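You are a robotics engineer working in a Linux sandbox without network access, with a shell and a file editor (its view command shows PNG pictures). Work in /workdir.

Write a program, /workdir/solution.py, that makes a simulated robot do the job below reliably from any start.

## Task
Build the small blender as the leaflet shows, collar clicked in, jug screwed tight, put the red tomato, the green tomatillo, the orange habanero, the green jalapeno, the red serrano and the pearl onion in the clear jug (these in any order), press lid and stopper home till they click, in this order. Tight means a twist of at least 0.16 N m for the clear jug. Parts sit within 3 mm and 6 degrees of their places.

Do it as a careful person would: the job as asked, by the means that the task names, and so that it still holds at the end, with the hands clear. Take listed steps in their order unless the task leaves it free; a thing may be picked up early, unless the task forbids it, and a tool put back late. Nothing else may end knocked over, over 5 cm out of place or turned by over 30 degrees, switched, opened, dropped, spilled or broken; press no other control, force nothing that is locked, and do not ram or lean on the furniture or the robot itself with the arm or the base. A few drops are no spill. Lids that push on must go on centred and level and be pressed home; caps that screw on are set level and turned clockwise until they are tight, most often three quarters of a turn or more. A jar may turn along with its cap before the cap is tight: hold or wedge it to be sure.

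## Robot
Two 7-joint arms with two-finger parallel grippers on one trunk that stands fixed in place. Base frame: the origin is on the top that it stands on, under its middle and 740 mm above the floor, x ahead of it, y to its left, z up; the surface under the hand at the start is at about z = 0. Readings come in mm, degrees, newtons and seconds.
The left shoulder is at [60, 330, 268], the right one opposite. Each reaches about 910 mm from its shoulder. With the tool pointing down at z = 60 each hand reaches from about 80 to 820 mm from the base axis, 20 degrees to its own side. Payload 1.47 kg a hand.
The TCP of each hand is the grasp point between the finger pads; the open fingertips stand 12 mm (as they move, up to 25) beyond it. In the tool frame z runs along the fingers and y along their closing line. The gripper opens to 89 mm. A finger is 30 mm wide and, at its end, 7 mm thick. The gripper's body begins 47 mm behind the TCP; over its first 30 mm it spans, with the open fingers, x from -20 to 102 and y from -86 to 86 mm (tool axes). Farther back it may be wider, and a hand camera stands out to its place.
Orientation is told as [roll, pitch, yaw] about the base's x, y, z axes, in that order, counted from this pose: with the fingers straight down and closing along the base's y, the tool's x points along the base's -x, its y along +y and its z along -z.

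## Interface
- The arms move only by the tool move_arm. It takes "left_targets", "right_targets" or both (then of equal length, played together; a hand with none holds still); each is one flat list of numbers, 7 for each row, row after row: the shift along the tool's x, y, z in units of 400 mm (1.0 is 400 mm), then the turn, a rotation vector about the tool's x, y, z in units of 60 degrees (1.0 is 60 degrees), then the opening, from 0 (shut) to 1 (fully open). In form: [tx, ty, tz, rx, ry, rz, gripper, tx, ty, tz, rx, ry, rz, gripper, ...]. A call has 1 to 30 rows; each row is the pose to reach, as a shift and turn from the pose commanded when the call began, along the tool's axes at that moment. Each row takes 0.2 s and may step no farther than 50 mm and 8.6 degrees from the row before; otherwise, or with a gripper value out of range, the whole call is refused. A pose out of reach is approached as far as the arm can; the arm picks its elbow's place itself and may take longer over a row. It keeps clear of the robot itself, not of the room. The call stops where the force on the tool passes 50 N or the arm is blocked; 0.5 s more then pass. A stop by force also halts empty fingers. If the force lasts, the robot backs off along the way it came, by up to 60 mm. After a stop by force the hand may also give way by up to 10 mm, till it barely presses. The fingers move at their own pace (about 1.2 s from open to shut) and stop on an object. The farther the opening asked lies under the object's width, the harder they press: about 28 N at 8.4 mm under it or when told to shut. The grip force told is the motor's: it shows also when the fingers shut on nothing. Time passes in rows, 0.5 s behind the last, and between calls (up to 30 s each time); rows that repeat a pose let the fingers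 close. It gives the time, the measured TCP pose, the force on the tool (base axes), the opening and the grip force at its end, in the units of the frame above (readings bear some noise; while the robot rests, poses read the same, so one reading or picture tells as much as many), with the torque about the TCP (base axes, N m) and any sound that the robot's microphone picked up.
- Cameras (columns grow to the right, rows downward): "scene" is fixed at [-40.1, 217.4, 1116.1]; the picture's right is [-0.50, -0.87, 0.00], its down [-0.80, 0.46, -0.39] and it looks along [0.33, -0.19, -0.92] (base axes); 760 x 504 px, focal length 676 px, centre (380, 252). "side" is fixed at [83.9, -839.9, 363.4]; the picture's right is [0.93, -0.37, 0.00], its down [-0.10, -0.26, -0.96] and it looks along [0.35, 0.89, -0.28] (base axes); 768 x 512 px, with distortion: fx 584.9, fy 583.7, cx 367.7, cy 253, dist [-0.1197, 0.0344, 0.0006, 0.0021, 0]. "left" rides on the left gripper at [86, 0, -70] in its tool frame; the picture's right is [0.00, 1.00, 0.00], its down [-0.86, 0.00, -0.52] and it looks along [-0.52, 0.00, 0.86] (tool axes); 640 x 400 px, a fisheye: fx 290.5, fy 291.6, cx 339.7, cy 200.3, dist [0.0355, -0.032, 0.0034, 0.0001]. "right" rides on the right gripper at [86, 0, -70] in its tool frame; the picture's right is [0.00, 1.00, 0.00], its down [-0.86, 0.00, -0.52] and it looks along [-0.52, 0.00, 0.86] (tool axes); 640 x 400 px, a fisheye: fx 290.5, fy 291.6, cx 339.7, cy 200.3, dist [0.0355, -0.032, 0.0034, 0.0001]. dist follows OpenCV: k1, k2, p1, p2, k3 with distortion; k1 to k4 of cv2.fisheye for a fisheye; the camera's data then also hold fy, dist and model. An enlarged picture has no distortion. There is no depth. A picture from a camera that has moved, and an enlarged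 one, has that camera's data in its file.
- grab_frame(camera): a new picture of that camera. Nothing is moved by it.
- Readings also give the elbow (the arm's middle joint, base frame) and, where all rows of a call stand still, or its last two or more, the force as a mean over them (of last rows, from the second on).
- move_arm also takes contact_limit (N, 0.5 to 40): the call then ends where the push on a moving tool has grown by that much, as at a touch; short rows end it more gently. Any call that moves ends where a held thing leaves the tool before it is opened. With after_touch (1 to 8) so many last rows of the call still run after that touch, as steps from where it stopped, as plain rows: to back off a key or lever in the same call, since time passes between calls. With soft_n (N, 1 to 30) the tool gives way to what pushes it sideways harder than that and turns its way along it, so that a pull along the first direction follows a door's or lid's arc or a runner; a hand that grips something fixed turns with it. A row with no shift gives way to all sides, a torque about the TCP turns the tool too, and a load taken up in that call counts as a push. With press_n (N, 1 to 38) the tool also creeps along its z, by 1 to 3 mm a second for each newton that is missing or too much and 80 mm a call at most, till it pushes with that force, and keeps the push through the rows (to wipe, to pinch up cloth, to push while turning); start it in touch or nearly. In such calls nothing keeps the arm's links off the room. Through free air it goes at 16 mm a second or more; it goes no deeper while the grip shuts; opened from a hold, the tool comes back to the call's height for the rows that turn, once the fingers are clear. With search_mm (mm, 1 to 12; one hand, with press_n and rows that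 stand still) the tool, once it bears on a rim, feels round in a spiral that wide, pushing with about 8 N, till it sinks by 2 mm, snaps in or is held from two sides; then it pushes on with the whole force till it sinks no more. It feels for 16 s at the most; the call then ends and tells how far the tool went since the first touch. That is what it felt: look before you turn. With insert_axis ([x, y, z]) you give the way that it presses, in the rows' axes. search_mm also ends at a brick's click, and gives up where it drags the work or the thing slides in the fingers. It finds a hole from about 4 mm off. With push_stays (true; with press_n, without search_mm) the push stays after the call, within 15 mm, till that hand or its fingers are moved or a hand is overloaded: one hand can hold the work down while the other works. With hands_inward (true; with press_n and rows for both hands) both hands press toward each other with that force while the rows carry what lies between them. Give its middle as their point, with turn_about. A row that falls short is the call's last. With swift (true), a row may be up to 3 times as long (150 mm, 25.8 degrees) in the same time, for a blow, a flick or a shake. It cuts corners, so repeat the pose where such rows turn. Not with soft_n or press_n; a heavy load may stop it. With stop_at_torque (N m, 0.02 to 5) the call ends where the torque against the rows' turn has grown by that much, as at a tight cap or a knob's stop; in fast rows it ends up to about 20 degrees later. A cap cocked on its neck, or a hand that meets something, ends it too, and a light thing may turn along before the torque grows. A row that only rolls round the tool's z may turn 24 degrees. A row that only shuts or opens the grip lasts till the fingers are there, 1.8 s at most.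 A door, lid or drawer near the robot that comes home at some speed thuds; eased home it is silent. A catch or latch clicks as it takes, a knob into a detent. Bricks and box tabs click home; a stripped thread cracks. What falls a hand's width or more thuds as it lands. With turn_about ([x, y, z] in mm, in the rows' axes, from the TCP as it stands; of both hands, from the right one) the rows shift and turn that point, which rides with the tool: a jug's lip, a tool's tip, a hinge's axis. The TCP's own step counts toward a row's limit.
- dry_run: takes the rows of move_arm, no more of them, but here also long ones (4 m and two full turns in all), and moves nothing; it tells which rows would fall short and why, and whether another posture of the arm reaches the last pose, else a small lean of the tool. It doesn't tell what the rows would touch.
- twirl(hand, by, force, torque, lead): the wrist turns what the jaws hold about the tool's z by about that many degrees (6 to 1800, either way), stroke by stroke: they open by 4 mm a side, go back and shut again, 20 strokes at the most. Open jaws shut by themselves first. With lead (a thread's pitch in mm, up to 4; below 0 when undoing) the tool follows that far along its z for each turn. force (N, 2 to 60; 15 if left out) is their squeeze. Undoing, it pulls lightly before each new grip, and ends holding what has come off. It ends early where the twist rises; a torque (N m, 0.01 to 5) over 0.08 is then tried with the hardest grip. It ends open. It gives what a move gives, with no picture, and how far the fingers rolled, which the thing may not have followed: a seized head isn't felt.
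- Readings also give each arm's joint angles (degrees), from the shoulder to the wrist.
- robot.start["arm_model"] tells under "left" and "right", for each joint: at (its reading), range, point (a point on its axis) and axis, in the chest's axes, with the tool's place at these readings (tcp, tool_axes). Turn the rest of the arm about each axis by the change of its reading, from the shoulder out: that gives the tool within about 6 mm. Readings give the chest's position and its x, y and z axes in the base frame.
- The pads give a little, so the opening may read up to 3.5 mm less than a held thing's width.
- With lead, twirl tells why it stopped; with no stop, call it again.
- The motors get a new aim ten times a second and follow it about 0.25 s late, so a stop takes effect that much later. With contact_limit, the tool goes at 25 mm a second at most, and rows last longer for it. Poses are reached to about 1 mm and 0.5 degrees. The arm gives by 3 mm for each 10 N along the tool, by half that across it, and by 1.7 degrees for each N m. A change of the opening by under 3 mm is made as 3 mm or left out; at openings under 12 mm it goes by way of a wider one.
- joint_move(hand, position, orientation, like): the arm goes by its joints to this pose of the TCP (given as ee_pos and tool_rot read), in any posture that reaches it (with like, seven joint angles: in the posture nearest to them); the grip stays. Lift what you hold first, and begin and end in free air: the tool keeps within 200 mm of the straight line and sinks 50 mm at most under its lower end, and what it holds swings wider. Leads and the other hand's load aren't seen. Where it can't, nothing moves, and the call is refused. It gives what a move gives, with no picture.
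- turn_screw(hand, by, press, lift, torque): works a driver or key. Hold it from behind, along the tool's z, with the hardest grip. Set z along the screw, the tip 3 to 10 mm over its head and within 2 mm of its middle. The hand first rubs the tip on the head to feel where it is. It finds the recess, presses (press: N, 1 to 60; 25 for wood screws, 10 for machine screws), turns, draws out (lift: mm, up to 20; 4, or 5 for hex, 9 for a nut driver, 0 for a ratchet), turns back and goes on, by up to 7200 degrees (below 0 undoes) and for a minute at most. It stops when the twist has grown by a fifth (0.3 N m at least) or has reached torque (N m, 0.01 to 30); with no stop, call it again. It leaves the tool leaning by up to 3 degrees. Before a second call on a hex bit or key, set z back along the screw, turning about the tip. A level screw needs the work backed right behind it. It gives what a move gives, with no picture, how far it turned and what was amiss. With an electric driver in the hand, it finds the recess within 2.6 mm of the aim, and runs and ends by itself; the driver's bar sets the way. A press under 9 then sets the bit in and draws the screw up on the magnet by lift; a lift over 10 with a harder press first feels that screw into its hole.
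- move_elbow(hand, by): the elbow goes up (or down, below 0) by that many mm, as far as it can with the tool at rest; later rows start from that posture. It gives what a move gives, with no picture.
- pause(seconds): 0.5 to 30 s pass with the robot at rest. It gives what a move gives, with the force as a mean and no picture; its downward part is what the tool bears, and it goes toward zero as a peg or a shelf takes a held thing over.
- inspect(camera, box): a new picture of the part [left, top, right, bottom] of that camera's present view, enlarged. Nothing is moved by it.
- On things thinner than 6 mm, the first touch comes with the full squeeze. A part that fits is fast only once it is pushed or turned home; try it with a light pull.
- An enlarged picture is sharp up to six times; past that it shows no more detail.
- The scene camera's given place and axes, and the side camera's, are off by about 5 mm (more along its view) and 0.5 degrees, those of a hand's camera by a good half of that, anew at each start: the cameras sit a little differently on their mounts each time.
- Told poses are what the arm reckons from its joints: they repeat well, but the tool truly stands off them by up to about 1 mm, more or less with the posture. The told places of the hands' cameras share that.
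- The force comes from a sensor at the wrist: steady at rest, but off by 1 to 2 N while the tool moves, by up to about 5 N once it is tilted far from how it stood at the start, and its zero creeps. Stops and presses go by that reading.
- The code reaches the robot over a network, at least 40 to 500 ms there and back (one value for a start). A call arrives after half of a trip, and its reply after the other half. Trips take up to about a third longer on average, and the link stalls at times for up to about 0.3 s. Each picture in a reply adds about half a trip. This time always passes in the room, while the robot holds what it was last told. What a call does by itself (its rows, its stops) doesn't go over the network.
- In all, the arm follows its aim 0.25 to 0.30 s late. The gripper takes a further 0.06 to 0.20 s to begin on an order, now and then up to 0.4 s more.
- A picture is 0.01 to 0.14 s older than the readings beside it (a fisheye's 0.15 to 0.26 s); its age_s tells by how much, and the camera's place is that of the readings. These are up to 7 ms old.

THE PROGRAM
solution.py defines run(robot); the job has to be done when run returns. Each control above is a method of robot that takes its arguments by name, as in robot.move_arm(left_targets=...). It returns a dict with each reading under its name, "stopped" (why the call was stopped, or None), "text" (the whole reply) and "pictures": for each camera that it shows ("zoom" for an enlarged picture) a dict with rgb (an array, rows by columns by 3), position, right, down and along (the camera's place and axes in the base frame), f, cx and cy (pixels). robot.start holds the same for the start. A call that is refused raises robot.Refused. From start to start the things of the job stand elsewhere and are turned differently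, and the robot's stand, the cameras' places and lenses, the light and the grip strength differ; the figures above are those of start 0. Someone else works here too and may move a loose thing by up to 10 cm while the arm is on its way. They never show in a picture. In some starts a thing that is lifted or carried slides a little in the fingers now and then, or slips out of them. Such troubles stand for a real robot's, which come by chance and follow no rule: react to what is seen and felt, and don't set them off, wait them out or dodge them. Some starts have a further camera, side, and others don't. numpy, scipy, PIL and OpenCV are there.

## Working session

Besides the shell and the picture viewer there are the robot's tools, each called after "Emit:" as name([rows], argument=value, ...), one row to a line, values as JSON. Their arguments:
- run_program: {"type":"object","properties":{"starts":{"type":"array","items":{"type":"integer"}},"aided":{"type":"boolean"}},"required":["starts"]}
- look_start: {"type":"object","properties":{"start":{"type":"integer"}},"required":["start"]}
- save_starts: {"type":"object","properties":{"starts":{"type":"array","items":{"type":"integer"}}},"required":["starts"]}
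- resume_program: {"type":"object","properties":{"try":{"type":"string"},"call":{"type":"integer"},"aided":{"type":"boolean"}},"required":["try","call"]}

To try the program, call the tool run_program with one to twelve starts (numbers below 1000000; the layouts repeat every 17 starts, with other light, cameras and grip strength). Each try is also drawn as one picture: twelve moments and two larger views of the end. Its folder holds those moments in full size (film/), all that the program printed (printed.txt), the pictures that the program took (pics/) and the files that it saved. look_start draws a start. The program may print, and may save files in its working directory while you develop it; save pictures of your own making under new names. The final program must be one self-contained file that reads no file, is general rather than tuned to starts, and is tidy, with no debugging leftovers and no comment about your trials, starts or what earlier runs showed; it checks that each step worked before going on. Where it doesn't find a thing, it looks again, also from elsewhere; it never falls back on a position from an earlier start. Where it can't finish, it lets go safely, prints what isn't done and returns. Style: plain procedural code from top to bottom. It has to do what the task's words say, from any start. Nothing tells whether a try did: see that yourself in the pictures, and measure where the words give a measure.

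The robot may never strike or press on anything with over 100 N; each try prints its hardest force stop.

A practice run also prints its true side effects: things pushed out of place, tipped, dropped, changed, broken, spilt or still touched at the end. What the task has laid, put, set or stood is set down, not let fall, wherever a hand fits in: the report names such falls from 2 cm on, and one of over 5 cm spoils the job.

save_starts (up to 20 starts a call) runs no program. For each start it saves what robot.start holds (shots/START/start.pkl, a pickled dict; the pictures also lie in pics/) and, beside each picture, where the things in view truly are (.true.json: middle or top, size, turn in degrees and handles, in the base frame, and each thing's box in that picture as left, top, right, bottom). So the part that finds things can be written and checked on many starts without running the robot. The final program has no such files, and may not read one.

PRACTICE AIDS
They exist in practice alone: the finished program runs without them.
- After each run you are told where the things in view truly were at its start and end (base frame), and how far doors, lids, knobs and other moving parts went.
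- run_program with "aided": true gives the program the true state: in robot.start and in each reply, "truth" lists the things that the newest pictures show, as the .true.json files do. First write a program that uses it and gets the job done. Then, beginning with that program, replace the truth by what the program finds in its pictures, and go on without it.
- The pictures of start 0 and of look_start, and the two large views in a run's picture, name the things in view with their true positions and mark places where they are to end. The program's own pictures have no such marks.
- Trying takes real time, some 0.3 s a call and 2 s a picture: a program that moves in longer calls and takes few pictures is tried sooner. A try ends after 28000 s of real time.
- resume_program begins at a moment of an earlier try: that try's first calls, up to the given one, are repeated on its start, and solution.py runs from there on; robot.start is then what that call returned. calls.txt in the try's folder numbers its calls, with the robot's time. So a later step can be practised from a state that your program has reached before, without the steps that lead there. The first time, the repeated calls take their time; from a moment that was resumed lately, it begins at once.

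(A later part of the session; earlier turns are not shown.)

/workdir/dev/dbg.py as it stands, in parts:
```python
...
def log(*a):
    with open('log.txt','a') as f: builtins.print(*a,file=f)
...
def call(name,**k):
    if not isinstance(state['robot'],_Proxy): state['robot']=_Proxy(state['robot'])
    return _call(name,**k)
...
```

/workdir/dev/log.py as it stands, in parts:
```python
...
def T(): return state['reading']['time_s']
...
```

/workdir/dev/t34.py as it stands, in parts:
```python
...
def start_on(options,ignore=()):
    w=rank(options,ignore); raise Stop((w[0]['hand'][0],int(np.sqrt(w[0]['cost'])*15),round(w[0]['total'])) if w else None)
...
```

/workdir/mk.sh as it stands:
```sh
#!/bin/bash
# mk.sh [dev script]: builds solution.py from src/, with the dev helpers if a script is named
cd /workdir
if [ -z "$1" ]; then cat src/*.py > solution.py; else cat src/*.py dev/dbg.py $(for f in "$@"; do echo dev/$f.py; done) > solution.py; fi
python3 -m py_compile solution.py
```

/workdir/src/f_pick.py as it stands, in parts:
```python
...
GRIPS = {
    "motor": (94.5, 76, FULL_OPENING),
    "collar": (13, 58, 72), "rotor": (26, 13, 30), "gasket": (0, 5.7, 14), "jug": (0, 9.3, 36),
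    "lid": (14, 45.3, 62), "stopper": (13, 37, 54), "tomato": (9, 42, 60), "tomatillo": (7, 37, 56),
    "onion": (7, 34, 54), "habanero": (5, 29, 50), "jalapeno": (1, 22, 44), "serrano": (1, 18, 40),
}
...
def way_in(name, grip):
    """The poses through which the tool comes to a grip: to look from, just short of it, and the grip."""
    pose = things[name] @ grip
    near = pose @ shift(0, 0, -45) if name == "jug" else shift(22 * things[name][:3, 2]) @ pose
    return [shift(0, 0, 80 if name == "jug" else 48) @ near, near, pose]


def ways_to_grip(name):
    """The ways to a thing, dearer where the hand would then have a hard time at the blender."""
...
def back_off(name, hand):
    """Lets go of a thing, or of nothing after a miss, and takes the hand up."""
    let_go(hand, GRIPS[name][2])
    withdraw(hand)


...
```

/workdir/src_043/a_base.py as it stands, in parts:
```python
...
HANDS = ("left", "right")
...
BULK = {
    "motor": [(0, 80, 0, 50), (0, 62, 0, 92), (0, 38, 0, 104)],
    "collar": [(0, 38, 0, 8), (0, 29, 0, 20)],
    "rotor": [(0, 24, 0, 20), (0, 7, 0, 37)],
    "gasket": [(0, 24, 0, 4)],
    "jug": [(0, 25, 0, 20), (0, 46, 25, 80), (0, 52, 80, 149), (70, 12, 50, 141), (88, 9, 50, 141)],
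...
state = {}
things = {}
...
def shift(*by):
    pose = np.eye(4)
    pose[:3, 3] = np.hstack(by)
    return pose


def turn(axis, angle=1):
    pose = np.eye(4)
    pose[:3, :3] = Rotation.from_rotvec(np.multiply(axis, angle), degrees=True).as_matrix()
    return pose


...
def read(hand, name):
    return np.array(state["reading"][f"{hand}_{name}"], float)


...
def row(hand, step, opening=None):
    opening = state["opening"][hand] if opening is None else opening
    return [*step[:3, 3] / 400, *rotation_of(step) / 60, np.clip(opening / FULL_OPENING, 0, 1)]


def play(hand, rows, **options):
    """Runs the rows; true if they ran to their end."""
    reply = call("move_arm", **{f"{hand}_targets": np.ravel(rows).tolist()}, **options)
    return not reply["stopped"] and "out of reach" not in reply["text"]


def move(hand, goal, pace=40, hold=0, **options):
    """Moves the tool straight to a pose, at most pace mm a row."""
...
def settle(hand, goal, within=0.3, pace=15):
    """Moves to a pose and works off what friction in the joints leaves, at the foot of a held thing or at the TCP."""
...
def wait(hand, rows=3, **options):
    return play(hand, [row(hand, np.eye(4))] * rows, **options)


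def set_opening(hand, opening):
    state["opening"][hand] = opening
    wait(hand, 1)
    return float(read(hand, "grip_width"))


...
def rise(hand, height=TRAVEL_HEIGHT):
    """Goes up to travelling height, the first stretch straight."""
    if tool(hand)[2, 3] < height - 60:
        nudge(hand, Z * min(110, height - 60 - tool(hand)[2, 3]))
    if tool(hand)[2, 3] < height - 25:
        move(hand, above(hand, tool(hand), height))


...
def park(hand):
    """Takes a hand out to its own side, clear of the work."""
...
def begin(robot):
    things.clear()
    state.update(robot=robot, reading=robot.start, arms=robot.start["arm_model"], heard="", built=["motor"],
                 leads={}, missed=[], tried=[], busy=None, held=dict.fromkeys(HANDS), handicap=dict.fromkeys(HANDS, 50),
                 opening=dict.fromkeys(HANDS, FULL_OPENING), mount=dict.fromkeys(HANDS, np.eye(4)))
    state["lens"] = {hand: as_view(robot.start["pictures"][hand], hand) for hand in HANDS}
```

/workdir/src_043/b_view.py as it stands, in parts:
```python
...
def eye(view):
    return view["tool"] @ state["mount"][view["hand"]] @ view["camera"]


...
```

```bash
cd /workdir && for s in 27 48 25 35; do echo "#### $s"; grep -E "^(tomat|haba|    again)" runs/046_start$s/log.txt | cut -c1-260; done; grep -A22 "^time\|^ok\|^moved" runs/046_start27/log.txt | head -30 | cut -c1-250
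```

```text
#### 27
tomatillo 0 39.5:40.0/0.0 38.2:38.7/0.1 36.9:36.8/0.1 35.6:35.5/0.7 34.2:35.2/1.9 33.3:34.9/3.5 32.9:34.6/1.8 32.0:34.6/7.6 .34.6/6.8 .34.6/7.0 .34.6/6.6
    again 34.6/7.6 34.6/7.3 34.6/7.6 34.6/7.2 34.6/6.8
tomatillo 1 39.5:39.7/0.0 38.2:38.4/0.1 36.9:37.8/0.1 35.6:35.5/0.2 34.3:35.2/2.6 33.6:37.8/0.7 32.3:34.6/5.8 .34.6/5.5 .34.6/5.9 .34.6/5.6
    again 34.6/6.2 34.6/5.8 34.6/5.9 34.9/5.1 34.6/4.8
tomatillo 2 39.5:39.7/0.1 38.2:38.1/0.0 36.9:36.8/0.0 35.6:35.5/0.3 34.3:35.2/1.6 33.3:34.9/2.2 32.4:34.6/5.8 .34.6/6.2 .34.6/6.0 .34.6/6.1
    again 34.6/6.5 34.6/5.6 34.6/6.1 34.9/4.5 34.6/5.1
tomatillo 3 39.5:39.7/0.1 38.2:37.8/0.0 36.9:36.8/0.0 35.6:35.5/0.2 34.3:35.8/1.2 33.1:34.9/3.2 32.7:34.6/4.8 .34.6/4.6 .34.6/4.6 .34.6/4.9
    again 34.6/2.4 34.6/5.8 34.9/4.2 34.6/6.1 34.9/4.0
tomato 0 44.5:44.8/0.0 43.2:42.9/0.0 41.9:41.9/0.0 40.6:40.6/0.1 39.3:40.0/1.2 38.1:39.0/2.6 37.4:39.0/3.2 37.0:38.7/5.1 .38.7/5.0 .38.7/5.7 .38.7/5.1
    again 39.0/3.6 38.7/4.5 39.0/3.5 38.7/4.4 38.7/5.6
tomato 1 44.5:44.8/0.0 43.2:42.9/0.1 41.9:41.6/0.0 40.6:40.6/0.1 39.3:40.3/0.2 38.0:39.7/2.8 37.4:39.0/3.5 37.0:36.5/0.0 35.7:37.1/4.5 .37.1/5.0 .37.1/5.1 .37.1/4.8
    again 37.8/3.4 37.8/3.5 37.1/5.0 37.8/3.6 45.4/0.2
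tomato 2 44.5:44.5/0.0 43.2:43.5/0.0 41.9:41.6/0.0 40.6:40.3/0.1 39.3:39.7/0.0 38.0:38.7/0.1 36.7:38.1/1.8 35.7:37.8/3.5 35.3:36.8/3.6 .37.1/4.2 .37.1/4.3 .37.1/4.3
    again 37.1/4.4 37.1/3.2 36.5/14.0 .37.1/4.5 .37.1/3.8 .37.1/4.1 36.5/0.0 36.8/3.3
tomato 3 44.5:44.5/0.0 43.2:43.2/0.1 41.9:42.2/0.1 40.6:40.3/0.1 39.3:39.0/0.0 38.0:38.4/0.0 36.7:37.1/1.6 35.7:37.8/4.6 .37.1/2.3 .37.1/2.8 .37.1/2.7
    again 37.1/2.2 37.1/2.8 37.1/2.9 37.1/2.5 36.8/2.7
habanero 0 31.5:32.0/0.1 30.2:30.4/0.1 28.9:28.8/0.2 27.6:28.5/0.8 26.3:28.2/3.3 25.8:27.5/5.4 .27.5/4.9 .27.5/5.4 .27.5/5.3
    again 27.5/5.4 27.5/5.2 27.5/3.6 27.5/4.8 27.5/4.3
habanero 1 31.5:31.4/0.0 30.2:30.1/0.1 28.9:29.1/0.1 27.6:28.5/0.6 26.3:28.2/3.1 25.8:27.5/5.8 .27.5/4.9 .27.5/5.3 .27.5/5.3
    again 28.2/4.2 27.5/3.9 27.5/4.2 28.2/3.5 27.5/4.6
habanero 2 31.5:32.0/0.0 30.2:30.1/0.0 28.9:28.5/0.6 27.6:28.5/1.0 26.3:26.2/24.2 .28.2/4.5 .32.0/1.1 .28.2/3.2
    again 28.2/3.5 28.2/2.8 28.2/2.1 28.2/2.8 28.2/2.9
habanero 3 31.5:31.4/0.1 30.2:30.4/0.0 28.9:28.5/0.4 27.6:28.2/1.4 26.5:33.3/1.4 25.4:27.5/6.7 .27.5/6.4 .27.5/6.5 .27.5/6.8
    again 27.5/4.6 27.5/5.6 27.5/5.3 27.5/5.3 27.5/5.5
#### 48
tomatillo 0 39.5:40.0/0.1 38.2:37.5/0.0 36.9:36.8/0.1 35.6:35.5/0.1 34.3:35.2/1.2 33.1:34.5/3.6 .34.5/3.5 .34.5/3.3 .34.5/3.7
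    again 34.5/3.4 34.8/3.1 34.8/2.6 34.8/2.7 34.8/2.6
tomatillo 1 39.5:39.2/0.0 38.2:38.0/0.0 36.9:37.2/0.1 35.6:35.5/0.4 34.3:35.2/1.5 33.2:34.5/3.2 32.8:34.5/3.0 32.2:34.5/4.9 .34.5/4.4 .34.5/4.0 .34.5/3.9
    again 34.5/3.2 34.5/4.8 34.5/4.3 34.5/5.0 34.5/3.6
tomatillo 2 39.5:39.5/0.1 38.2:38.5/0.2 36.9:36.8/0.0 35.6:35.5/0.3 34.3:35.2/1.6 33.3:34.8/2.6 32.6:34.5/3.8 .34.5/4.4 .34.5/4.0 .34.5/4.4
    again 34.5/3.1 34.5/3.0 34.5/3.6 34.5/4.0 34.5/2.9
tomatillo 3 39.5:40.0/0.1 38.2:38.0/0.0 36.9:36.8/0.1 35.6:36.0/0.2 34.3:34.8/1.8 33.3:34.8/2.0 32.4:34.5/3.9 .34.5/3.8 .34.5/4.1 .34.5/3.8
    again 34.5/3.1 34.5/4.6 34.5/3.9 34.5/4.7 34.5/3.9
tomato 0 44.5:44.8/0.2 43.2:42.8/0.1 41.9:42.0/0.1 40.6:41.2/0.6 39.3:40.5/2.8 38.7:40.5/2.6 38.0:40.0/4.0 .40.0/3.6 .40.0/3.9 .40.0/3.9
    again 40.5/3.3 40.0/3.4 39.2/2.0 39.2/2.6 39.2/2.4
tomato 1 44.5:44.5/0.1 43.2:43.5/0.0 41.9:41.5/0.0 40.6:40.5/0.1 39.3:40.0/0.7 37.9:39.2/2.6 37.3:39.2/2.2 36.4:38.8/3.8 .38.8/3.5 .38.8/4.3 .38.8/4.3
    again 38.8/3.5 38.8/3.7 38.5/4.3 38.8/3.2 38.5/4.3
tomato 2 44.5:44.8/0.0 43.2:43.2/0.1 41.9:42.5/0.0 40.6:40.5/0.1 39.3:40.0/0.0 38.0:39.2/2.2 37.2:38.8/3.5 36.8:38.8/3.4 36.4:38.8/4.2 .38.8/4.4 .38.8/4.3 .38.8/4.3
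    again 38.8/4.4 38.5/4.6 38.8/3.7 38.5/4.4 38.8/3.3
tomato 3 44.5:44.0/0.0 43.2:43.2/0.1 41.9:42.0/0.0 40.6:41.2/0.0 39.3:39.5/0.6 38.0:39.2/3.0 37.5:39.2/2.7 36.8:38.8/4.1 .38.8/4.0 .38.8/3.8 .38.8/3.5
    again 38.8/3.0 38.8/2.6 38.8/3.4 38.8/3.4 38.8/3.1
habanero 0 31.5:32.0/0.0 30.2:30.5/0.1 28.9:28.5/0.1 27.6:27.5/0.0 26.3:26.8/0.9 25.0:26.5/3.5 24.6:26.5/3.0 24.1:26.5/4.6 .26.5/4.4 .26.5/4.6 .26.5/4.0
    again 26.5/5.4 26.5/3.8 26.5/4.2 26.5/4.0 26.5/3.5
habanero 1 31.5:31.5/0.0 30.2:29.5/0.0 28.9:28.8/0.1 27.6:27.5/0.0 26.3:27.2/0.2 25.0:26.5/2.9 24.4:26.5/4.7 .26.5/4.3 .26.5/4.7 .26.5/3.8
    again 26.5/4.0 26.5/2.9 26.5/4.5 26.5/4.2 26.5/3.7
habanero 2 31.5:32.0/0.1 30.2:30.0/0.0 28.9:28.8/0.0 27.6:28.0/0.0 26.3:26.8/0.9 25.0:26.5/3.0 24.5:26.5/3.8 .26.5/3.8 .26.5/3.5 .26.5/4.3
    again 26.5/2.8 26.5/3.9 26.5/2.8 26.5/5.0 26.5/4.7
habanero 3 31.5:31.5/0.0 30.2:30.8/0.1 28.9:28.8/0.1 27.6:27.5/0.0 26.3:26.8/0.5 25.0:26.5/3.2 24.5:26.5/3.5 24.1:26.5/4.0 .26.5/4.5 .26.5/4.1 .26.5/4.7
    again 26.5/5.0 26.5/3.2 26.5/4.1 26.5/4.5 26.5/4.7
#### 25
tomatillo 0 39.5:40.0/0.1 38.2:38.0/0.1 36.9:36.8/0.0 35.6:35.6/0.1 34.3:35.2/2.1 33.4:35.2/2.5 32.7:34.8/4.3 .34.8/4.6 .34.8/3.9 .34.8/3.6
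    again 34.8/4.5 34.8/3.4 34.8/3.4 34.8/3.8 34.8/3.7
tomatillo 1 39.5:39.2/0.1 38.2:38.4/0.1 36.9:37.2/0.0 35.6:35.6/0.3 34.3:35.2/2.1 33.4:35.2/3.9 .35.2/3.0 .35.2/2.8 .35.2/3.0
    again 35.2/2.5 35.2/2.4 34.8/2.8 35.2/2.6 34.8/3.5
tomatillo 2 39.5:39.6/0.1 38.2:38.0/0.1 36.9:37.2/0.1 35.6:36.0/0.0 34.3:35.2/2.0 33.4:35.2/2.7 32.8:34.8/3.0 32.2:34.8/4.5 .34.8/5.1 .34.8/4.3 .34.8/4.8
    again 34.8/4.2 34.8/4.8 34.8/4.8 34.8/5.2 34.8/5.0
tomatillo 3 39.5:39.6/0.1 38.2:37.6/0.0 36.9:36.8/0.0 35.6:35.6/0.0 34.3:35.2/2.4 33.6:35.2/2.3 32.8:34.8/3.8 .34.8/4.0 .34.8/4.6 .34.8/4.1
    again 34.8/5.0 34.8/3.4 34.8/3.6 34.8/3.2 34.8/4.5
tomato 0 44.5:44.8/0.1 43.2:43.2/0.0 41.9:42.4/0.1 40.6:40.8/0.3 39.3:40.0/1.3 38.2:39.6/2.6 37.5:39.6/3.4 37.1:39.2/4.3 .39.2/4.2 .39.2/4.1 .39.2/4.0
    again 39.2/4.5 39.6/3.4 39.6/3.5 39.2/4.2 39.2/3.5
tomato 1 44.5:44.4/0.1 43.2:43.6/0.1 41.9:41.6/0.1 40.6:40.8/0.2 39.3:39.2/0.3 38.0:39.2/2.1 37.1:38.8/2.9 36.6:38.8/3.0 36.0:38.4/4.2 .38.4/4.0 .38.4/4.8 .38.4/4.1
    again 38.4/3.7 38.4/4.2 38.8/6.0 38.4/3.4 38.4/4.2
tomato 2 44.5:44.4/0.0 43.2:43.6/0.2 41.9:42.0/0.0 40.6:40.8/0.1 39.3:40.0/0.1 38.0:39.2/1.6 37.0:38.8/3.1 36.5:38.4/3.7 .38.4/4.1 .38.4/4.1 .38.4/4.3
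    again 38.8/3.5 38.4/4.4 38.4/3.5 38.4/3.7 38.4/3.7
tomato 3 44.5:44.8/0.0 43.2:42.8/0.0 41.9:41.6/0.0 40.6:40.8/0.1 39.3:40.0/0.1 38.0:38.8/1.8 37.0:38.8/3.7 .38.4/2.1 .38.4/1.9 .38.4/1.9
    again 38.4/2.7 38.4/2.7 38.4/2.7 38.4/3.1 38.4/3.4
habanero 0 31.5:31.6/0.1 30.2:30.0/0.0 28.9:28.8/0.0 27.6:27.2/0.1 26.3:26.8/1.6 25.3:26.4/3.4 24.9:26.4/3.4 24.5:26.4/3.7 .26.4/3.3 .26.4/3.3 .26.4/3.1
    again 26.4/4.2 26.4/3.4 26.4/3.9 26.8/3.8 26.4/4.1
habanero 1 31.5:31.6/0.0 30.2:30.8/0.0 28.9:28.8/0.0 27.6:27.6/0.1 26.3:26.8/0.8 25.0:26.4/3.3 24.5:26.4/4.2 .26.4/4.4 .26.4/4.5 .26.4/4.3
    again 26.8/3.1 26.4/4.3 26.4/4.2 26.4/3.2 26.4/2.6
habanero 2 31.5:31.2/0.1 30.2:30.0/0.0 28.9:29.2/0.1 27.6:27.2/0.1 26.3:26.8/0.7 24.9:26.4/3.5 24.5:26.4/2.7 23.9:26.4/4.2 .26.4/4.4 .26.4/4.2 .26.4/4.2
    again 26.4/5.1 26.4/5.1 26.4/4.6 26.4/4.6 26.4/4.1
habanero 3 31.5:31.6/0.0 30.2:30.8/0.1 28.9:28.8/0.1 27.6:27.6/0.0 26.3:26.8/0.7 24.9:26.4/3.0 24.4:26.4/4.8 .26.4/4.9 .26.4/4.7 .26.4/4.8
    again 26.4/4.8 26.4/4.6 26.4/4.0 26.4/2.9 26.4/4.7
#### 35
tomatillo 0 39.5:40.1/0.2 38.2:38.0/0.0 36.9:36.9/0.0 35.6:35.5/0.7 34.2:35.9/1.4 33.1:34.8/2.9 32.6:34.4/5.0 .34.4/4.6 .34.4/4.7 .34.4/4.5
    again 34.8/3.8 34.4/4.3 34.8/4.1 36.9/0.2 33.6/4.1
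tomatillo 1 39.5:40.1/0.1 38.2:38.0/0.1 36.9:36.9/0.0 35.6:35.9/0.1 34.3:34.4/1.3 33.2:34.4/2.1 32.3:34.0/3.3 31.9:33.6/5.1 .33.6/5.5 .33.6/5.7 .33.6/5.3
    again 34.0/3.8 32.9/0.1 34.0/4.0 34.0/4.1 33.6/4.6
tomatillo 2 39.5:40.1/0.0 38.2:38.4/0.1 36.9:37.2/0.0 35.6:35.5/0.1 34.3:34.8/0.3 33.0:34.0/2.8 32.4:34.0/3.2 31.9:34.0/3.3 31.5:33.6/4.6 .33.6/4.4 .33.6/4.4 .33.6/4.5
    again 33.6/5.3 33.6/4.5 33.6/4.4 33.6/6.0 33.6/4.3
tomatillo 3 39.5:40.1/0.2 38.2:38.0/0.1 36.9:36.9/0.1 35.6:35.9/0.1 34.3:34.4/1.2 33.1:37.2/1.0 31.9:34.0/3.4 31.5:33.6/4.6 .33.6/4.8 .33.6/4.6 .33.6/5.1
    again 33.6/5.7 33.6/5.9 33.6/4.4 33.6/4.9 33.6/6.1
tomato 0 44.5:44.5/0.1 43.2:43.1/0.0 41.9:42.4/0.1 40.6:41.2/1.5 39.5:40.9/2.1 38.7:40.5/2.9 38.1:40.1/3.9 .40.1/4.1 .40.1/3.9 .40.1/4.2
    again 39.1/1.8 38.8/16.5 .40.9/4.7 .40.1/3.0 .40.1/2.9 40.1/3.1 40.1/3.5 39.5/6.3
tomato 1 44.5:44.8/0.1 43.2:42.8/0.1 41.9:41.6/0.0 40.6:40.9/0.6 39.3:40.5/1.6 38.3:39.5/3.6 .39.5/3.5 .39.5/3.0 .39.5/3.3
    again 39.5/3.3 39.5/2.7 39.5/2.5 40.1/2.5 40.1/3.0
tomato 2 44.5:44.5/0.1 43.2:43.1/0.0 41.9:42.4/0.0 40.6:40.9/0.2 39.3:40.5/1.2 38.1:39.5/3.1 37.6:39.1/5.3 .39.1/4.3 .39.1/4.2 .39.1/4.7
    again 39.5/4.0 39.1/4.3 39.5/3.4 39.5/3.7 41.2/0.2
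tomato 3 44.5:44.5/0.2 43.2:43.1/0.1 41.9:42.4/0.0 40.6:40.5/0.1 39.3:40.1/0.7 37.9:39.1/3.1 37.4:38.8/2.8 36.8:38.8/4.7 .38.8/4.8 .38.8/4.8 .38.8/4.3
    again 38.8/4.5 38.8/3.6 38.8/5.1 38.8/4.3 38.0/0.8
habanero 0 31.5:31.9/0.0 30.2:30.0/0.1 28.9:28.3/0.1 27.6:27.9/1.7 26.6:27.9/4.1 .27.9/2.9 .27.9/2.9 .27.9/3.2
    again 27.9/2.6 27.9/2.7 27.9/2.0 27.9/2.4 27.9/2.8
habanero 1 31.5:31.2/0.0 30.2:30.4/0.1 28.9:28.3/0.1 27.6:27.9/1.8 26.6:27.9/3.4 26.2:27.6/3.9 .28.3/2.5 .27.9/3.0 .27.9/3.6
    again 29.6/1.4 34.0/0.1 27.9/3.0 27.9/3.3 27.9/3.3
habanero 2 31.5:31.2/0.0 30.2:30.4/0.0 28.9:29.3/0.0 27.6:27.9/1.7 26.6:27.9/1.8 25.6:27.6/4.2 .27.6/3.6 .27.6/4.0 .27.6/4.1
    again 27.6/4.9 27.6/3.9 27.6/4.5 27.6/5.0 27.6/3.5
habanero 3 31.5:31.2/0.1 30.2:30.0/0.1 28.9:29.3/0.1 27.6:28.3/0.5 26.3:27.9/2.4 25.5:27.6/4.2 .27.6/4.5 .27.6/4.1 .27.6/4.9
    again 27.6/3.6 27.6/4.9 27.6/4.7 27.6/6.4 27.6/3.9
time_s: 142.6
left_ee_pos: [297.6, 529.6, 398.3]
left_tool_rot: [0.2, 0.1, -140.0]
left_contact_force: [0.0, 0.0, 0.3]
left_mean force: [0.02, 0.04, 0.1]
left_ft_torque: [0.0, 0.0, 0.0]
left_grip_width: 89.0
left_grasp_force: 0.0
left_joint angles: [-38.4, -30.4, -1.2, 117.0, -0.4, 93.4, 0.6]
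left_elbow: [-22.1, 266.9, 546.9]
right_ee_pos: [376.7, -626.9, 39.3]
right_tool_rot: [-0.2, 0.2, 142.0]
right_contact_force: [-0.4, -0.3, 0.3]
right_mean force: [-0.27, -0.24, 0.14]
right_ft_torque: [0.07, -0.05, 0.0]
right_grip_width: 34.9
right_grasp_force: 4.0
right_joint angles: [-42.5, 13.0, -0.7, 136.6, 0.7, 30.2, -5.8]
right_elbow: [146.0, -408.7, 541.8]
right joints allow a turn about the tool's z of: [220.0, -210.0]
chest position: [0.1, 0.0, 268.0]
chest axes: [[1.0, 0.0, 0.0], [0.0, 1.0, 0.0], [0.0, 0.0, 1.0]]
BACKOFF 142.6 tomatillo [ 376.7 -626.9   39.3] 34.9 4.0 TRUE tomatillo [377.0, -626.0, 23.0] yaw -143.0 tilt 4 z [6.0, 40.0]
--
time_s: 296.2
left_ee_pos: [297.7, 529.5, 398.4]
left_tool_rot: [0.2, 0.1, -140.0]
left_contact_force: [0.1, 0.0, 0.1]
left_mean force: [0.19, 0.01, 0.12]
left_ft_torque: [0.0, 0.02, -0.01]
```

```bash
cd /workdir && cat > dev/x2.py <<'EOF'
# squeeze bench
def true_now(n):
    r=RAW[n]; return shift(*r['centre'][:2],8)@turn(Z,r['yaw'])
def wf(h,t): return f"{read(h,'grip_width')}/{read(h,'grasp_force')}({T()-t:.1f})"
def trial(n):
    things[n]=true_now(n); state['tried'].clear()
    way=start_on(ways_to_grip(n),[n])
    if not way: return
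    h=way['hand']; move(h,way['path'][1])
    height,width,opening=GRIPS[n]; set_opening(h,opening)
    _,near,pose=way_in(n,way['grip']); settle(h,near,0.5); settle(h,pose,0.5)
    w={'tomatillo':32.7,'onion':30.8}[n]
    I=np.eye(4)
    for rep in range(60):
        out=[]; kind='ABC'[rep%3]
        def go(rows):
            t=T(); play(h,rows); out.append(wf(h,t))
        if kind=='A': go([row(h,I,w+5)]); go([row(h,I,w+5)]); go([row(h,I,w)])
        if kind=='B': go([row(h,I,w+16)]); go([row(h,I,w+16)]); go([row(h,I,w)])
        if kind=='C': go([row(h,I,w+5),row(h,I,w)])
        go([row(h,I,w)]); go([row(h,I,w)])
        log(kind,' '.join(out))
    back_off(n,h)
def run(robot):
    begin(robot); wait('left',1)
    for h in HANDS: state['handicap'][h]=0; rise(h)
    for h in HANDS: park(h)
    call('grab_frame',camera='scene'); wait('left',1)
    for n in TRUE:
        if n in BULK: things[n]=TRUE[n]
    for n in 'tomatillo','onion': trial(n)
EOF
./mk.sh log x2
```

```text
(no output)
```

Emit:
run_program(starts=[27,35,28], aided=true)

```text
start 27: the program ran to its end; ended at 661 s after 557 calls; force stops 0; side effects: none; picture: runs/047_start27/film.png
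truly, at the start (base frame, mm): teal motor unit middle [400.0, -191.0, 52.0], turned 171.0 degrees; steel rotor middle [419.0, 71.0, 27.0], turned 109.0 degrees; red gasket middle [275.0, 120.0, 18.0], turned -88.0 degrees; black jug collar middle [278.0, 43.0, 18.0], turned -88.0 degrees; clear jug middle [436.0, 217.0, 44.0], turned -82.0 degrees; red tomato middle [304.0, -624.0, 26.0], turned -143.0 degrees; mini jug top [476.0, 245.0, 50.0], turned -82.0 degrees; green tomatillo middle [376.0, -627.0, 23.0], turned -143.0 degrees; orange habanero middle [307.0, -554.0, 23.0], turned -143.0 degrees; green jalapeno middle [310.0, -474.0, 16.0], turned -84.0 degrees; red serrano middle [381.0, -476.0, 14.0], turned -104.0 degrees; pearl onion middle [378.0, -557.0, 24.0], turned 177.0 degrees; teal jug lid middle [488.0, -596.0, 22.0], turned -3.0 degrees; black lid stopper middle [474.0, -465.0, 20.0], turned -3.0 degrees; blender leaflet middle [614.0, -122.0, 133.0], turned -89.0 degrees; yellow prep board middle [356.0, 138.0, 10.0], turned -88.0 degrees
truly, at the end (base frame, mm): teal motor unit middle [400.0, -191.0, 52.0], turned 171.0 degrees; steel rotor middle [419.0, 71.0, 27.0], turned 109.0 degrees; red gasket middle [275.0, 120.0, 18.0], turned -88.0 degrees; black jug collar middle [278.0, 43.0, 18.0], turned -88.0 degrees; clear jug middle [436.0, 217.0, 44.0], turned -82.0 degrees; red tomato middle [304.0, -624.0, 26.0], turned -143.0 degrees; mini jug top [476.0, 245.0, 50.0], turned -82.0 degrees; green tomatillo middle [376.0, -626.0, 23.0], turned -145.0 degrees; orange habanero middle [307.0, -554.0, 23.0], turned -143.0 degrees; green jalapeno middle [310.0, -474.0, 16.0], turned -84.0 degrees; red serrano middle [381.0, -476.0, 14.0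], turned -104.0 degrees; pearl onion middle [379.0, -557.0, 24.0], turned 177.0 degrees; teal jug lid middle [488.0, -596.0, 22.0], turned -3.0 degrees; black lid stopper middle [474.0, -465.0, 20.0], turned -3.0 degrees; grey prep board middle [416.0, -533.0, 4.0], turned -3.0 degrees; striped tortilla cloth middle [330.0, 408.0, 18.0], its own corners [[436.0, 372.0, 4.0], [384.0, 452.0, 7.0], [282.0, 381.0, 8.0], [367.0, 404.0, 22.0]], 19% lying open

start 35: the program ran to its end; ended at 646 s after 564 calls; force stops 0; side effects: none; picture: runs/047_start35/film.png
truly, at the start (base frame, mm): teal motor unit middle [402.0, -177.0, 52.0], turned 10.0 degrees; steel rotor middle [468.0, 57.0, 27.0], turned 179.0 degrees; red gasket middle [295.0, 72.0, 18.0], turned -89.0 degrees; black jug collar middle [203.0, 32.0, 10.0], turned -56.0 degrees; clear jug middle [456.0, 194.0, 44.0], turned -78.0 degrees; red tomato middle [264.0, -424.0, 26.0], turned 103.0 degrees; mini jug top [494.0, 225.0, 50.0], turned -78.0 degrees; green tomatillo middle [232.0, -489.0, 23.0], turned 103.0 degrees; orange habanero middle [326.0, -456.0, 23.0], turned 103.0 degrees; green jalapeno middle [398.0, -491.0, 16.0], turned 161.0 degrees; red serrano middle [367.0, -555.0, 14.0], turned 142.0 degrees; pearl onion middle [295.0, -519.0, 24.0], turned 63.0 degrees; teal jug lid middle [214.0, -603.0, 22.0], turned -117.0 degrees; black lid stopper middle [339.0, -644.0, 20.0], turned -117.0 degrees; blender leaflet middle [630.0, -158.0, 133.0], turned -90.0 degrees; yellow prep board middle [376.0, 88.0, 10.0], turned -89.0 degrees
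truly, at the end (base frame, mm): teal motor unit middle [402.0, -177.0, 52.0], turned 10.0 degrees; steel rotor middle [468.0, 57.0, 27.0], turned 179.0 degrees; red gasket middle [295.0, 72.0, 18.0], turned -89.0 degrees; black jug collar middle [203.0, 32.0, 10.0], turned -56.0 degrees; clear jug middle [456.0, 194.0, 44.0], turned -78.0 degrees; red tomato middle [264.0, -424.0, 26.0], turned 103.0 degrees; mini jug top [494.0, 225.0, 50.0], turned -78.0 degrees; green tomatillo middle [232.0, -489.0, 23.0], turned 104.0 degrees; orange habanero middle [326.0, -456.0, 23.0], turned 103.0 degrees; green jalapeno middle [399.0, -491.0, 16.0], turned 161.0 degrees; red serrano middle [368.0, -555.0, 14.0], turned 142.0 degrees; pearl onion middle [295.0, -520.0, 24.0], turned 63.0 degrees; teal jug lid middle [214.0, -603.0, 22.0], turned -117.0 degrees; black lid stopper middle [339.0, -644.0, 20.0], turned -117.0 degrees; grey prep board middle [301.0, -564.0, 4.0], turned -117.0 degrees; striped tortilla cloth middle [330.0, 358.0, 18.0], its own corners [[436.0, 322.0, 4.0], [385.0, 402.0, 7.0], [282.0, 331.0, 8.0], [368.0, 354.0, 22.0]], 19% lying open

start 28: the program ran to its end; ended at 595 s after 559 calls; force stops 0; side effects: none; picture: runs/047_start28/film.png
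truly, at the start (base frame, mm): teal motor unit middle [408.0, -264.0, 52.0], turned -68.0 degrees; steel rotor middle [334.0, 159.0, 27.0], turned -43.0 degrees; red gasket middle [282.0, 48.0, 18.0], turned -97.0 degrees; black jug collar middle [451.0, -57.0, 18.0], turned 40.0 degrees; clear jug middle [524.0, 161.0, 43.0], turned -20.0 degrees; red tomato middle [217.0, -726.0, 26.0], turned -112.0 degrees; mini jug top [519.0, 209.0, 50.0], turned -20.0 degrees; green tomatillo middle [280.0, -692.0, 23.0], turned -112.0 degrees; orange habanero middle [184.0, -665.0, 23.0], turned -112.0 degrees; green jalapeno middle [145.0, -595.0, 16.0], turned -54.0 degrees; red serrano middle [207.0, -560.0, 14.0], turned -73.0 degrees; pearl onion middle [246.0, -631.0, 24.0], turned -152.0 degrees; teal jug lid middle [361.0, -608.0, 22.0], turned 28.0 degrees; black lid stopper middle [282.0, -503.0, 20.0], turned 28.0 degrees; yellow prep board middle [365.0, 53.0, 10.0], turned -97.0 degrees; blender leaflet middle [630.0, -230.0, 133.0], turned -91.0 degrees
truly, at the end (base frame, mm): teal motor unit middle [408.0, -264.0, 52.0], turned -68.0 degrees; steel rotor middle [334.0, 159.0, 27.0], turned -43.0 degrees; red gasket middle [282.0, 48.0, 18.0], turned -97.0 degrees; black jug collar middle [451.0, -57.0, 18.0], turned 40.0 degrees; clear jug middle [524.0, 161.0, 43.0], turned -20.0 degrees; red tomato middle [217.0, -727.0, 26.0], turned -112.0 degrees; mini jug top [519.0, 209.0, 50.0], turned -20.0 degrees; green tomatillo middle [280.0, -693.0, 23.0], turned -112.0 degrees; orange habanero middle [184.0, -665.0, 23.0], turned -112.0 degrees; green jalapeno middle [145.0, -595.0, 16.0], turned -54.0 degrees; red serrano middle [207.0, -560.0, 14.0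], turned -73.0 degrees; pearl onion middle [246.0, -631.0, 24.0], turned -152.0 degrees; teal jug lid middle [361.0, -609.0, 22.0], turned 28.0 degrees; black lid stopper middle [282.0, -503.0, 20.0], turned 28.0 degrees; grey prep board middle [266.0, -591.0, 4.0], turned 28.0 degrees; striped tortilla cloth middle [330.0, 308.0, 18.0], its own corners [[436.0, 272.0, 4.0], [384.0, 352.0, 7.0], [282.0, 281.0, 8.0], [367.0, 304.0, 22.0]], 19% lying open
```

```bash
cd /workdir && python3 - <<'EOF'
import re,collections
for s in 27,35,28:
    L=[l.strip() for l in open(f'runs/047_start{s}/log.txt') if l[:2] in('A ','B ','C ')]
    print('####',s,len(L)); 
    for l in L[:3]: print('  ',l)
    for i,l in enumerate(L):
        v=[tuple(map(float,m)) for m in re.findall(r'([\d.]+)/([\d.]+)\(([\d.]+)\)',l)]
        last=v[-3:]
        bad=max(x[0] for x in last)-min(x[0] for x in last)>0.75 or max(x[1] for x in last)>8 or min(x[1] for x in last)<1.5
        if l[0]!='C': bad|=abs(v[0][0]-v[1][0])>1.2 or v[0][1]>1
        if bad: print(i,l)
EOF
```

```text
#### 27 120
   A 38.1/0.0(1.4) 38.1/0.1(0.9) 34.9/4.5(1.9) 34.9/3.8(1.0) 34.9/4.0(0.9)
   B 49.3/0.1(1.4) 49.3/0.1(0.9) 34.6/5.5(1.6) 34.6/5.4(1.0) 34.6/5.2(0.9)
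   C 34.9/3.9(1.9) 34.9/4.1(1.0) 34.9/4.7(0.9)
66 A 35.8/0.1(1.5) 35.8/0.1(0.9) 32.6/10.8(1.2) 32.6/5.6(1.5) 32.6/6.0(0.9)
81 A 35.8/0.1(1.5) 35.8/0.0(0.9) 32.6/10.9(1.2) 32.6/5.7(0.9) 32.6/6.5(1.0)
84 A 35.8/0.1(1.5) 35.8/0.1(0.9) 32.6/11.0(1.2) 32.6/6.1(0.9) 32.6/5.7(1.0)
91 B 46.7/0.1(1.3) 46.7/0.1(1.0) 32.6/10.2(1.4) 32.6/6.2(0.9) 32.6/6.0(1.0)
94 B 46.7/0.1(1.4) 46.7/0.1(0.9) 32.6/10.7(1.4) 32.6/6.6(0.9) 32.6/6.1(1.0)
97 B 46.7/0.1(1.4) 46.7/0.1(0.9) 32.6/10.8(1.4) 32.6/6.1(1.0) 32.6/5.5(0.9)
102 A 35.8/0.1(1.5) 35.8/0.1(1.0) 32.6/9.7(1.1) 32.6/5.5(1.0) 32.6/5.6(1.0)
103 B 46.7/0.0(1.3) 46.7/0.0(1.0) 32.6/9.8(1.4) 32.6/6.0(0.9) 32.6/6.1(1.0)
105 A 35.8/0.0(1.5) 35.8/0.1(0.9) 32.6/11.0(1.3) 32.6/5.1(0.9) 32.6/5.9(1.0)
109 B 46.7/0.2(1.4) 46.7/0.1(0.9) 32.6/10.7(1.4) 32.6/6.0(0.9) 32.6/6.1(1.0)
118 B 46.7/0.2(1.3) 46.7/0.0(1.0) 32.6/9.8(1.1) 32.6/5.8(1.0) 32.6/5.6(1.0)
#### 35 120
   A 38.0/0.0(1.4) 38.0/0.0(0.9) 34.4/5.3(1.1) 34.4/5.2(0.9) 34.4/5.7(0.9)
   B 48.5/0.1(1.2) 48.5/0.1(0.9) 34.8/3.4(1.4) 34.8/3.3(0.9) 34.8/3.7(0.9)
   C 34.4/4.8(1.9) 34.4/4.8(0.9) 34.4/4.5(0.9)
6 A 38.0/0.0(1.5) 38.0/0.0(0.9) 34.0/1.9(1.9) 34.8/3.8(0.9) 34.8/4.2(0.9)
24 A 38.0/0.0(1.5) 38.0/0.1(0.9) 34.4/9.4(1.2) 34.8/3.5(1.4) 34.8/3.5(0.9)
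25 B 48.8/0.1(1.3) 48.8/0.0(0.9) 42.0/0.2(2.2) 34.0/7.0(0.7) 34.0/3.1(1.1)
42 A 38.0/0.0(1.1) 38.0/0.0(0.9) 36.9/1.1(1.8) 34.0/3.0(1.0) 34.0/2.3(0.9)
61 B 47.1/0.1(1.4) 47.1/0.0(0.9) 32.9/10.5(1.3) 32.9/5.7(0.9) 32.9/6.3(0.9)
87 A 35.9/0.0(1.4) 35.9/0.0(1.0) 32.9/9.8(1.1) 32.9/6.2(0.9) 32.9/5.7(0.9)
96 A 35.9/0.1(1.4) 35.9/0.1(0.9) 32.9/10.3(1.1) 32.9/5.6(0.9) 32.9/6.0(0.9)
101 C 32.9/11.0(1.1) 32.9/3.9(0.9) 32.9/3.3(0.9)
102 A 35.9/0.1(1.5) 35.9/0.0(0.9) 32.9/10.9(1.1) 32.9/6.0(0.9) 32.9/5.8(0.9)
105 A 35.9/0.0(1.5) 35.9/0.1(0.9) 32.9/11.1(1.1) 32.9/5.2(0.9) 32.9/5.4(1.1)
117 A 35.9/0.1(1.4) 35.9/0.1(1.0) 32.9/9.6(1.1) 32.9/6.0(0.9) 32.9/5.7(0.9)
#### 28 120
   A 38.1/0.0(1.3) 38.1/0.1(0.8) 34.3/6.0(1.1) 34.8/4.3(1.4) 34.8/4.3(0.8)
   B 48.8/0.1(1.2) 48.8/0.0(0.9) 34.3/12.5(1.8) 34.8/3.9(1.3) 34.8/4.1(0.9)
   C 34.3/4.7(1.4) 34.3/4.7(0.9) 34.3/4.6(0.8)
1 B 48.8/0.1(1.2) 48.8/0.0(0.9) 34.3/12.5(1.8) 34.8/3.9(1.3) 34.8/4.1(0.9)
6 A 38.1/0.2(1.4) 38.1/0.1(0.9) 32.8/13.0(1.7) 34.3/4.3(0.6) 34.1/2.1(0.9)
17 C 33.7/1.6(2.2) 33.7/1.0(0.9) 33.7/1.5(0.8)
18 A 38.1/0.1(1.1) 38.1/0.1(0.8) 40.7/0.0(2.0) 33.2/0.7(0.8) 33.2/0.7(0.8)
19 B 49.3/0.1(1.3) 49.3/0.0(0.9) 33.2/0.5(1.2) 33.2/0.3(0.8) 33.2/0.6(0.9)
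20 C 33.2/1.3(1.4) 33.2/1.1(0.9) 33.2/1.0(0.8)
21 A 37.6/0.0(1.0) 37.6/0.1(0.9) 33.2/0.2(1.0) 33.2/0.4(0.9) 33.2/0.8(0.8)
22 B 48.8/0.1(1.3) 48.8/0.1(0.8) 33.2/0.7(1.3) 33.2/0.7(0.8) 33.2/0.3(0.8)
23 C 33.2/1.1(1.5) 33.2/1.6(0.8) 33.2/1.0(0.9)
24 A 37.6/0.0(1.0) 37.6/0.1(0.8) 33.2/1.1(1.1) 33.2/1.0(0.8) 33.2/0.8(0.9)
25 B 48.8/0.0(1.2) 48.8/0.1(0.8) 33.2/0.8(1.3) 33.2/0.4(0.8) 33.2/0.3(0.9)
26 C 33.2/0.5(1.4) 33.2/0.2(1.0) 33.2/0.3(0.8)
27 A 38.5/0.1(1.1) 38.5/0.2(0.8) 33.2/1.3(1.1) 33.2/1.0(0.8) 33.2/1.6(0.8)
28 B 48.8/0.1(1.3) 48.8/0.0(0.8) 33.2/1.2(1.3) 33.2/0.5(0.8) 33.2/0.9(0.9)
29 C 33.2/0.4(1.4) 33.2/0.4(0.9) 33.2/0.5(0.8)
30 A 38.1/0.0(1.0) 38.1/0.0(0.9) 33.2/0.6(1.0) 33.2/0.3(0.9) 33.2/0.6(0.8)
31 B 48.4/0.1(1.3) 48.4/0.0(0.8) 33.2/1.3(1.3) 33.2/1.5(0.8) 33.2/0.9(0.8)
32 C 33.2/0.4(1.5) 33.2/0.5(0.8) 33.2/0.5(0.8)
33 A 38.1/0.0(1.1) 38.1/0.1(0.8) 33.2/0.5(1.1) 33.2/0.1(0.8) 33.2/0.7(0.8)
34 B 49.3/0.0(1.3) 49.3/0.1(0.9) 33.2/0.3(1.2) 33.2/1.0(0.9) 33.2/0.5(0.8)
35 C 33.2/1.3(1.4) 33.2/0.9(0.9) 33.2/1.2(0.9)
36 A 37.6/0.1(1.0) 37.6/0.0(0.8) 33.2/1.3(1.1) 33.2/0.6(0.8) 33.2/0.8(0.9)
37 B 48.8/0.0(1.2) 48.8/0.1(0.9) 33.2/0.6(1.2) 33.2/0.8(0.9) 33.2/0.8(0.8)
38 C 33.2/0.7(1.7) 33.2/1.2(0.8) 33.2/1.2(0.8)
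39 A 37.6/0.1(1.1) 37.6/0.0(0.8) 33.2/0.3(1.5) 33.2/0.6(0.8) 33.2/0.7(0.9)
40 B 48.8/0.0(1.2) 48.8/0.2(0.8) 33.2/0.7(1.3) 33.2/0.3(0.8) 33.2/0.6(0.9)
41 C 33.2/0.2(1.9) 33.2/0.4(0.8) 33.2/0.4(0.9)
42 A 37.2/0.0(1.0) 37.2/0.0(0.9) 33.2/0.9(1.1) 33.2/1.4(0.8) 33.2/1.3(0.8)
43 B 48.8/0.1(1.3) 48.8/0.0(0.8) 33.2/0.9(1.3) 33.2/0.6(0.8) 33.2/0.9(0.9)
44 C 33.2/0.6(1.4) 33.2/0.3(0.9) 33.2/0.3(0.8)
45 A 38.1/0.2(1.2) 38.1/0.1(0.9) 33.2/1.4(1.0) 33.2/1.1(0.9) 33.2/0.8(0.8)
46 B 48.8/0.1(1.3) 48.8/0.1(0.8) 33.2/0.8(1.2) 33.2/0.7(0.9) 33.2/1.4(0.8)
47 C 33.2/0.6(1.5) 33.2/0.0(0.8) 33.2/0.1(0.9)
48 A 38.1/0.1(1.0) 38.1/0.2(0.8) 33.2/0.5(1.1) 33.2/0.2(0.8) 33.2/0.3(0.9)
49 B 48.4/0.1(1.2) 48.4/0.0(0.9) 33.2/1.3(1.2) 33.2/0.9(0.8) 33.2/1.6(0.9)
50 C 33.2/1.6(1.4) 33.2/1.1(0.9) 33.2/0.7(0.8)
51 A 38.1/0.2(1.0) 38.1/0.1(0.9) 33.2/0.6(1.0) 33.2/0.5(0.9) 33.2/0.4(0.8)
52 B 49.3/0.0(1.0) 49.3/0.1(0.9) 33.2/0.4(1.2) 33.2/0.3(0.8) 33.2/0.4(0.9)
53 C 33.2/1.4(1.4) 33.2/1.1(0.9) 33.2/1.7(0.8)
54 A 37.6/0.1(1.3) 37.6/0.0(0.8) 33.2/0.8(1.2) 33.2/0.8(0.9) 33.2/1.3(0.8)
55 B 48.8/0.0(1.3) 48.8/0.0(0.8) 33.2/0.7(1.3) 33.2/0.7(0.8) 33.2/0.7(0.9)
56 C 33.2/1.3(1.4) 33.2/0.7(0.8) 33.2/1.3(0.9)
57 A 37.6/0.1(1.0) 37.6/0.0(0.9) 33.2/0.4(1.0) 33.2/0.5(0.9) 33.2/0.2(0.8)
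58 B 48.8/0.0(1.2) 48.8/0.1(0.9) 33.2/0.8(1.2) 33.2/0.8(0.9) 33.2/0.4(0.8)
59 C 33.2/1.3(1.7) 33.2/0.6(0.8) 33.2/0.4(0.8)
73 B 47.3/0.1(1.2) 47.3/0.1(0.9) 32.8/9.1(1.0) 32.8/6.0(0.9) 32.8/5.6(0.8)
75 A 36.1/0.1(1.4) 36.1/0.1(0.9) 32.8/10.2(1.0) 32.8/5.8(0.8) 32.8/5.8(0.9)
81 A 36.1/0.0(1.3) 36.1/0.0(0.9) 32.8/10.7(1.1) 32.8/6.3(0.8) 32.8/5.4(0.8)
84 A 36.1/0.0(1.4) 36.1/0.1(0.8) 32.8/10.2(1.1) 32.8/5.5(0.8) 32.8/5.6(0.9)
93 A 36.1/0.0(1.3) 36.1/0.1(0.9) 32.8/9.6(1.0) 32.8/5.3(0.9) 32.8/5.4(0.8)
97 B 46.9/0.0(1.3) 46.9/0.1(0.8) 32.8/10.7(1.3) 32.8/6.3(0.8) 32.8/6.0(0.9)
98 C 32.8/8.7(1.0) 32.8/3.9(0.9) 32.8/4.2(0.8)
99 A 36.1/0.1(1.4) 36.1/0.1(0.8) 32.8/10.8(1.1) 32.8/5.6(0.8) 32.8/5.4(0.9)
102 A 36.1/0.0(1.4) 36.1/0.1(0.8) 32.8/11.1(1.1) 32.8/5.5(0.8) 32.8/6.0(0.9)
108 A 36.1/0.0(1.4) 36.1/0.0(0.8) 32.8/9.9(1.1) 32.8/5.9(0.8) 32.8/6.0(0.9)
113 C 32.8/9.4(1.4) 32.8/6.0(0.9) 32.8/5.7(0.8)
```

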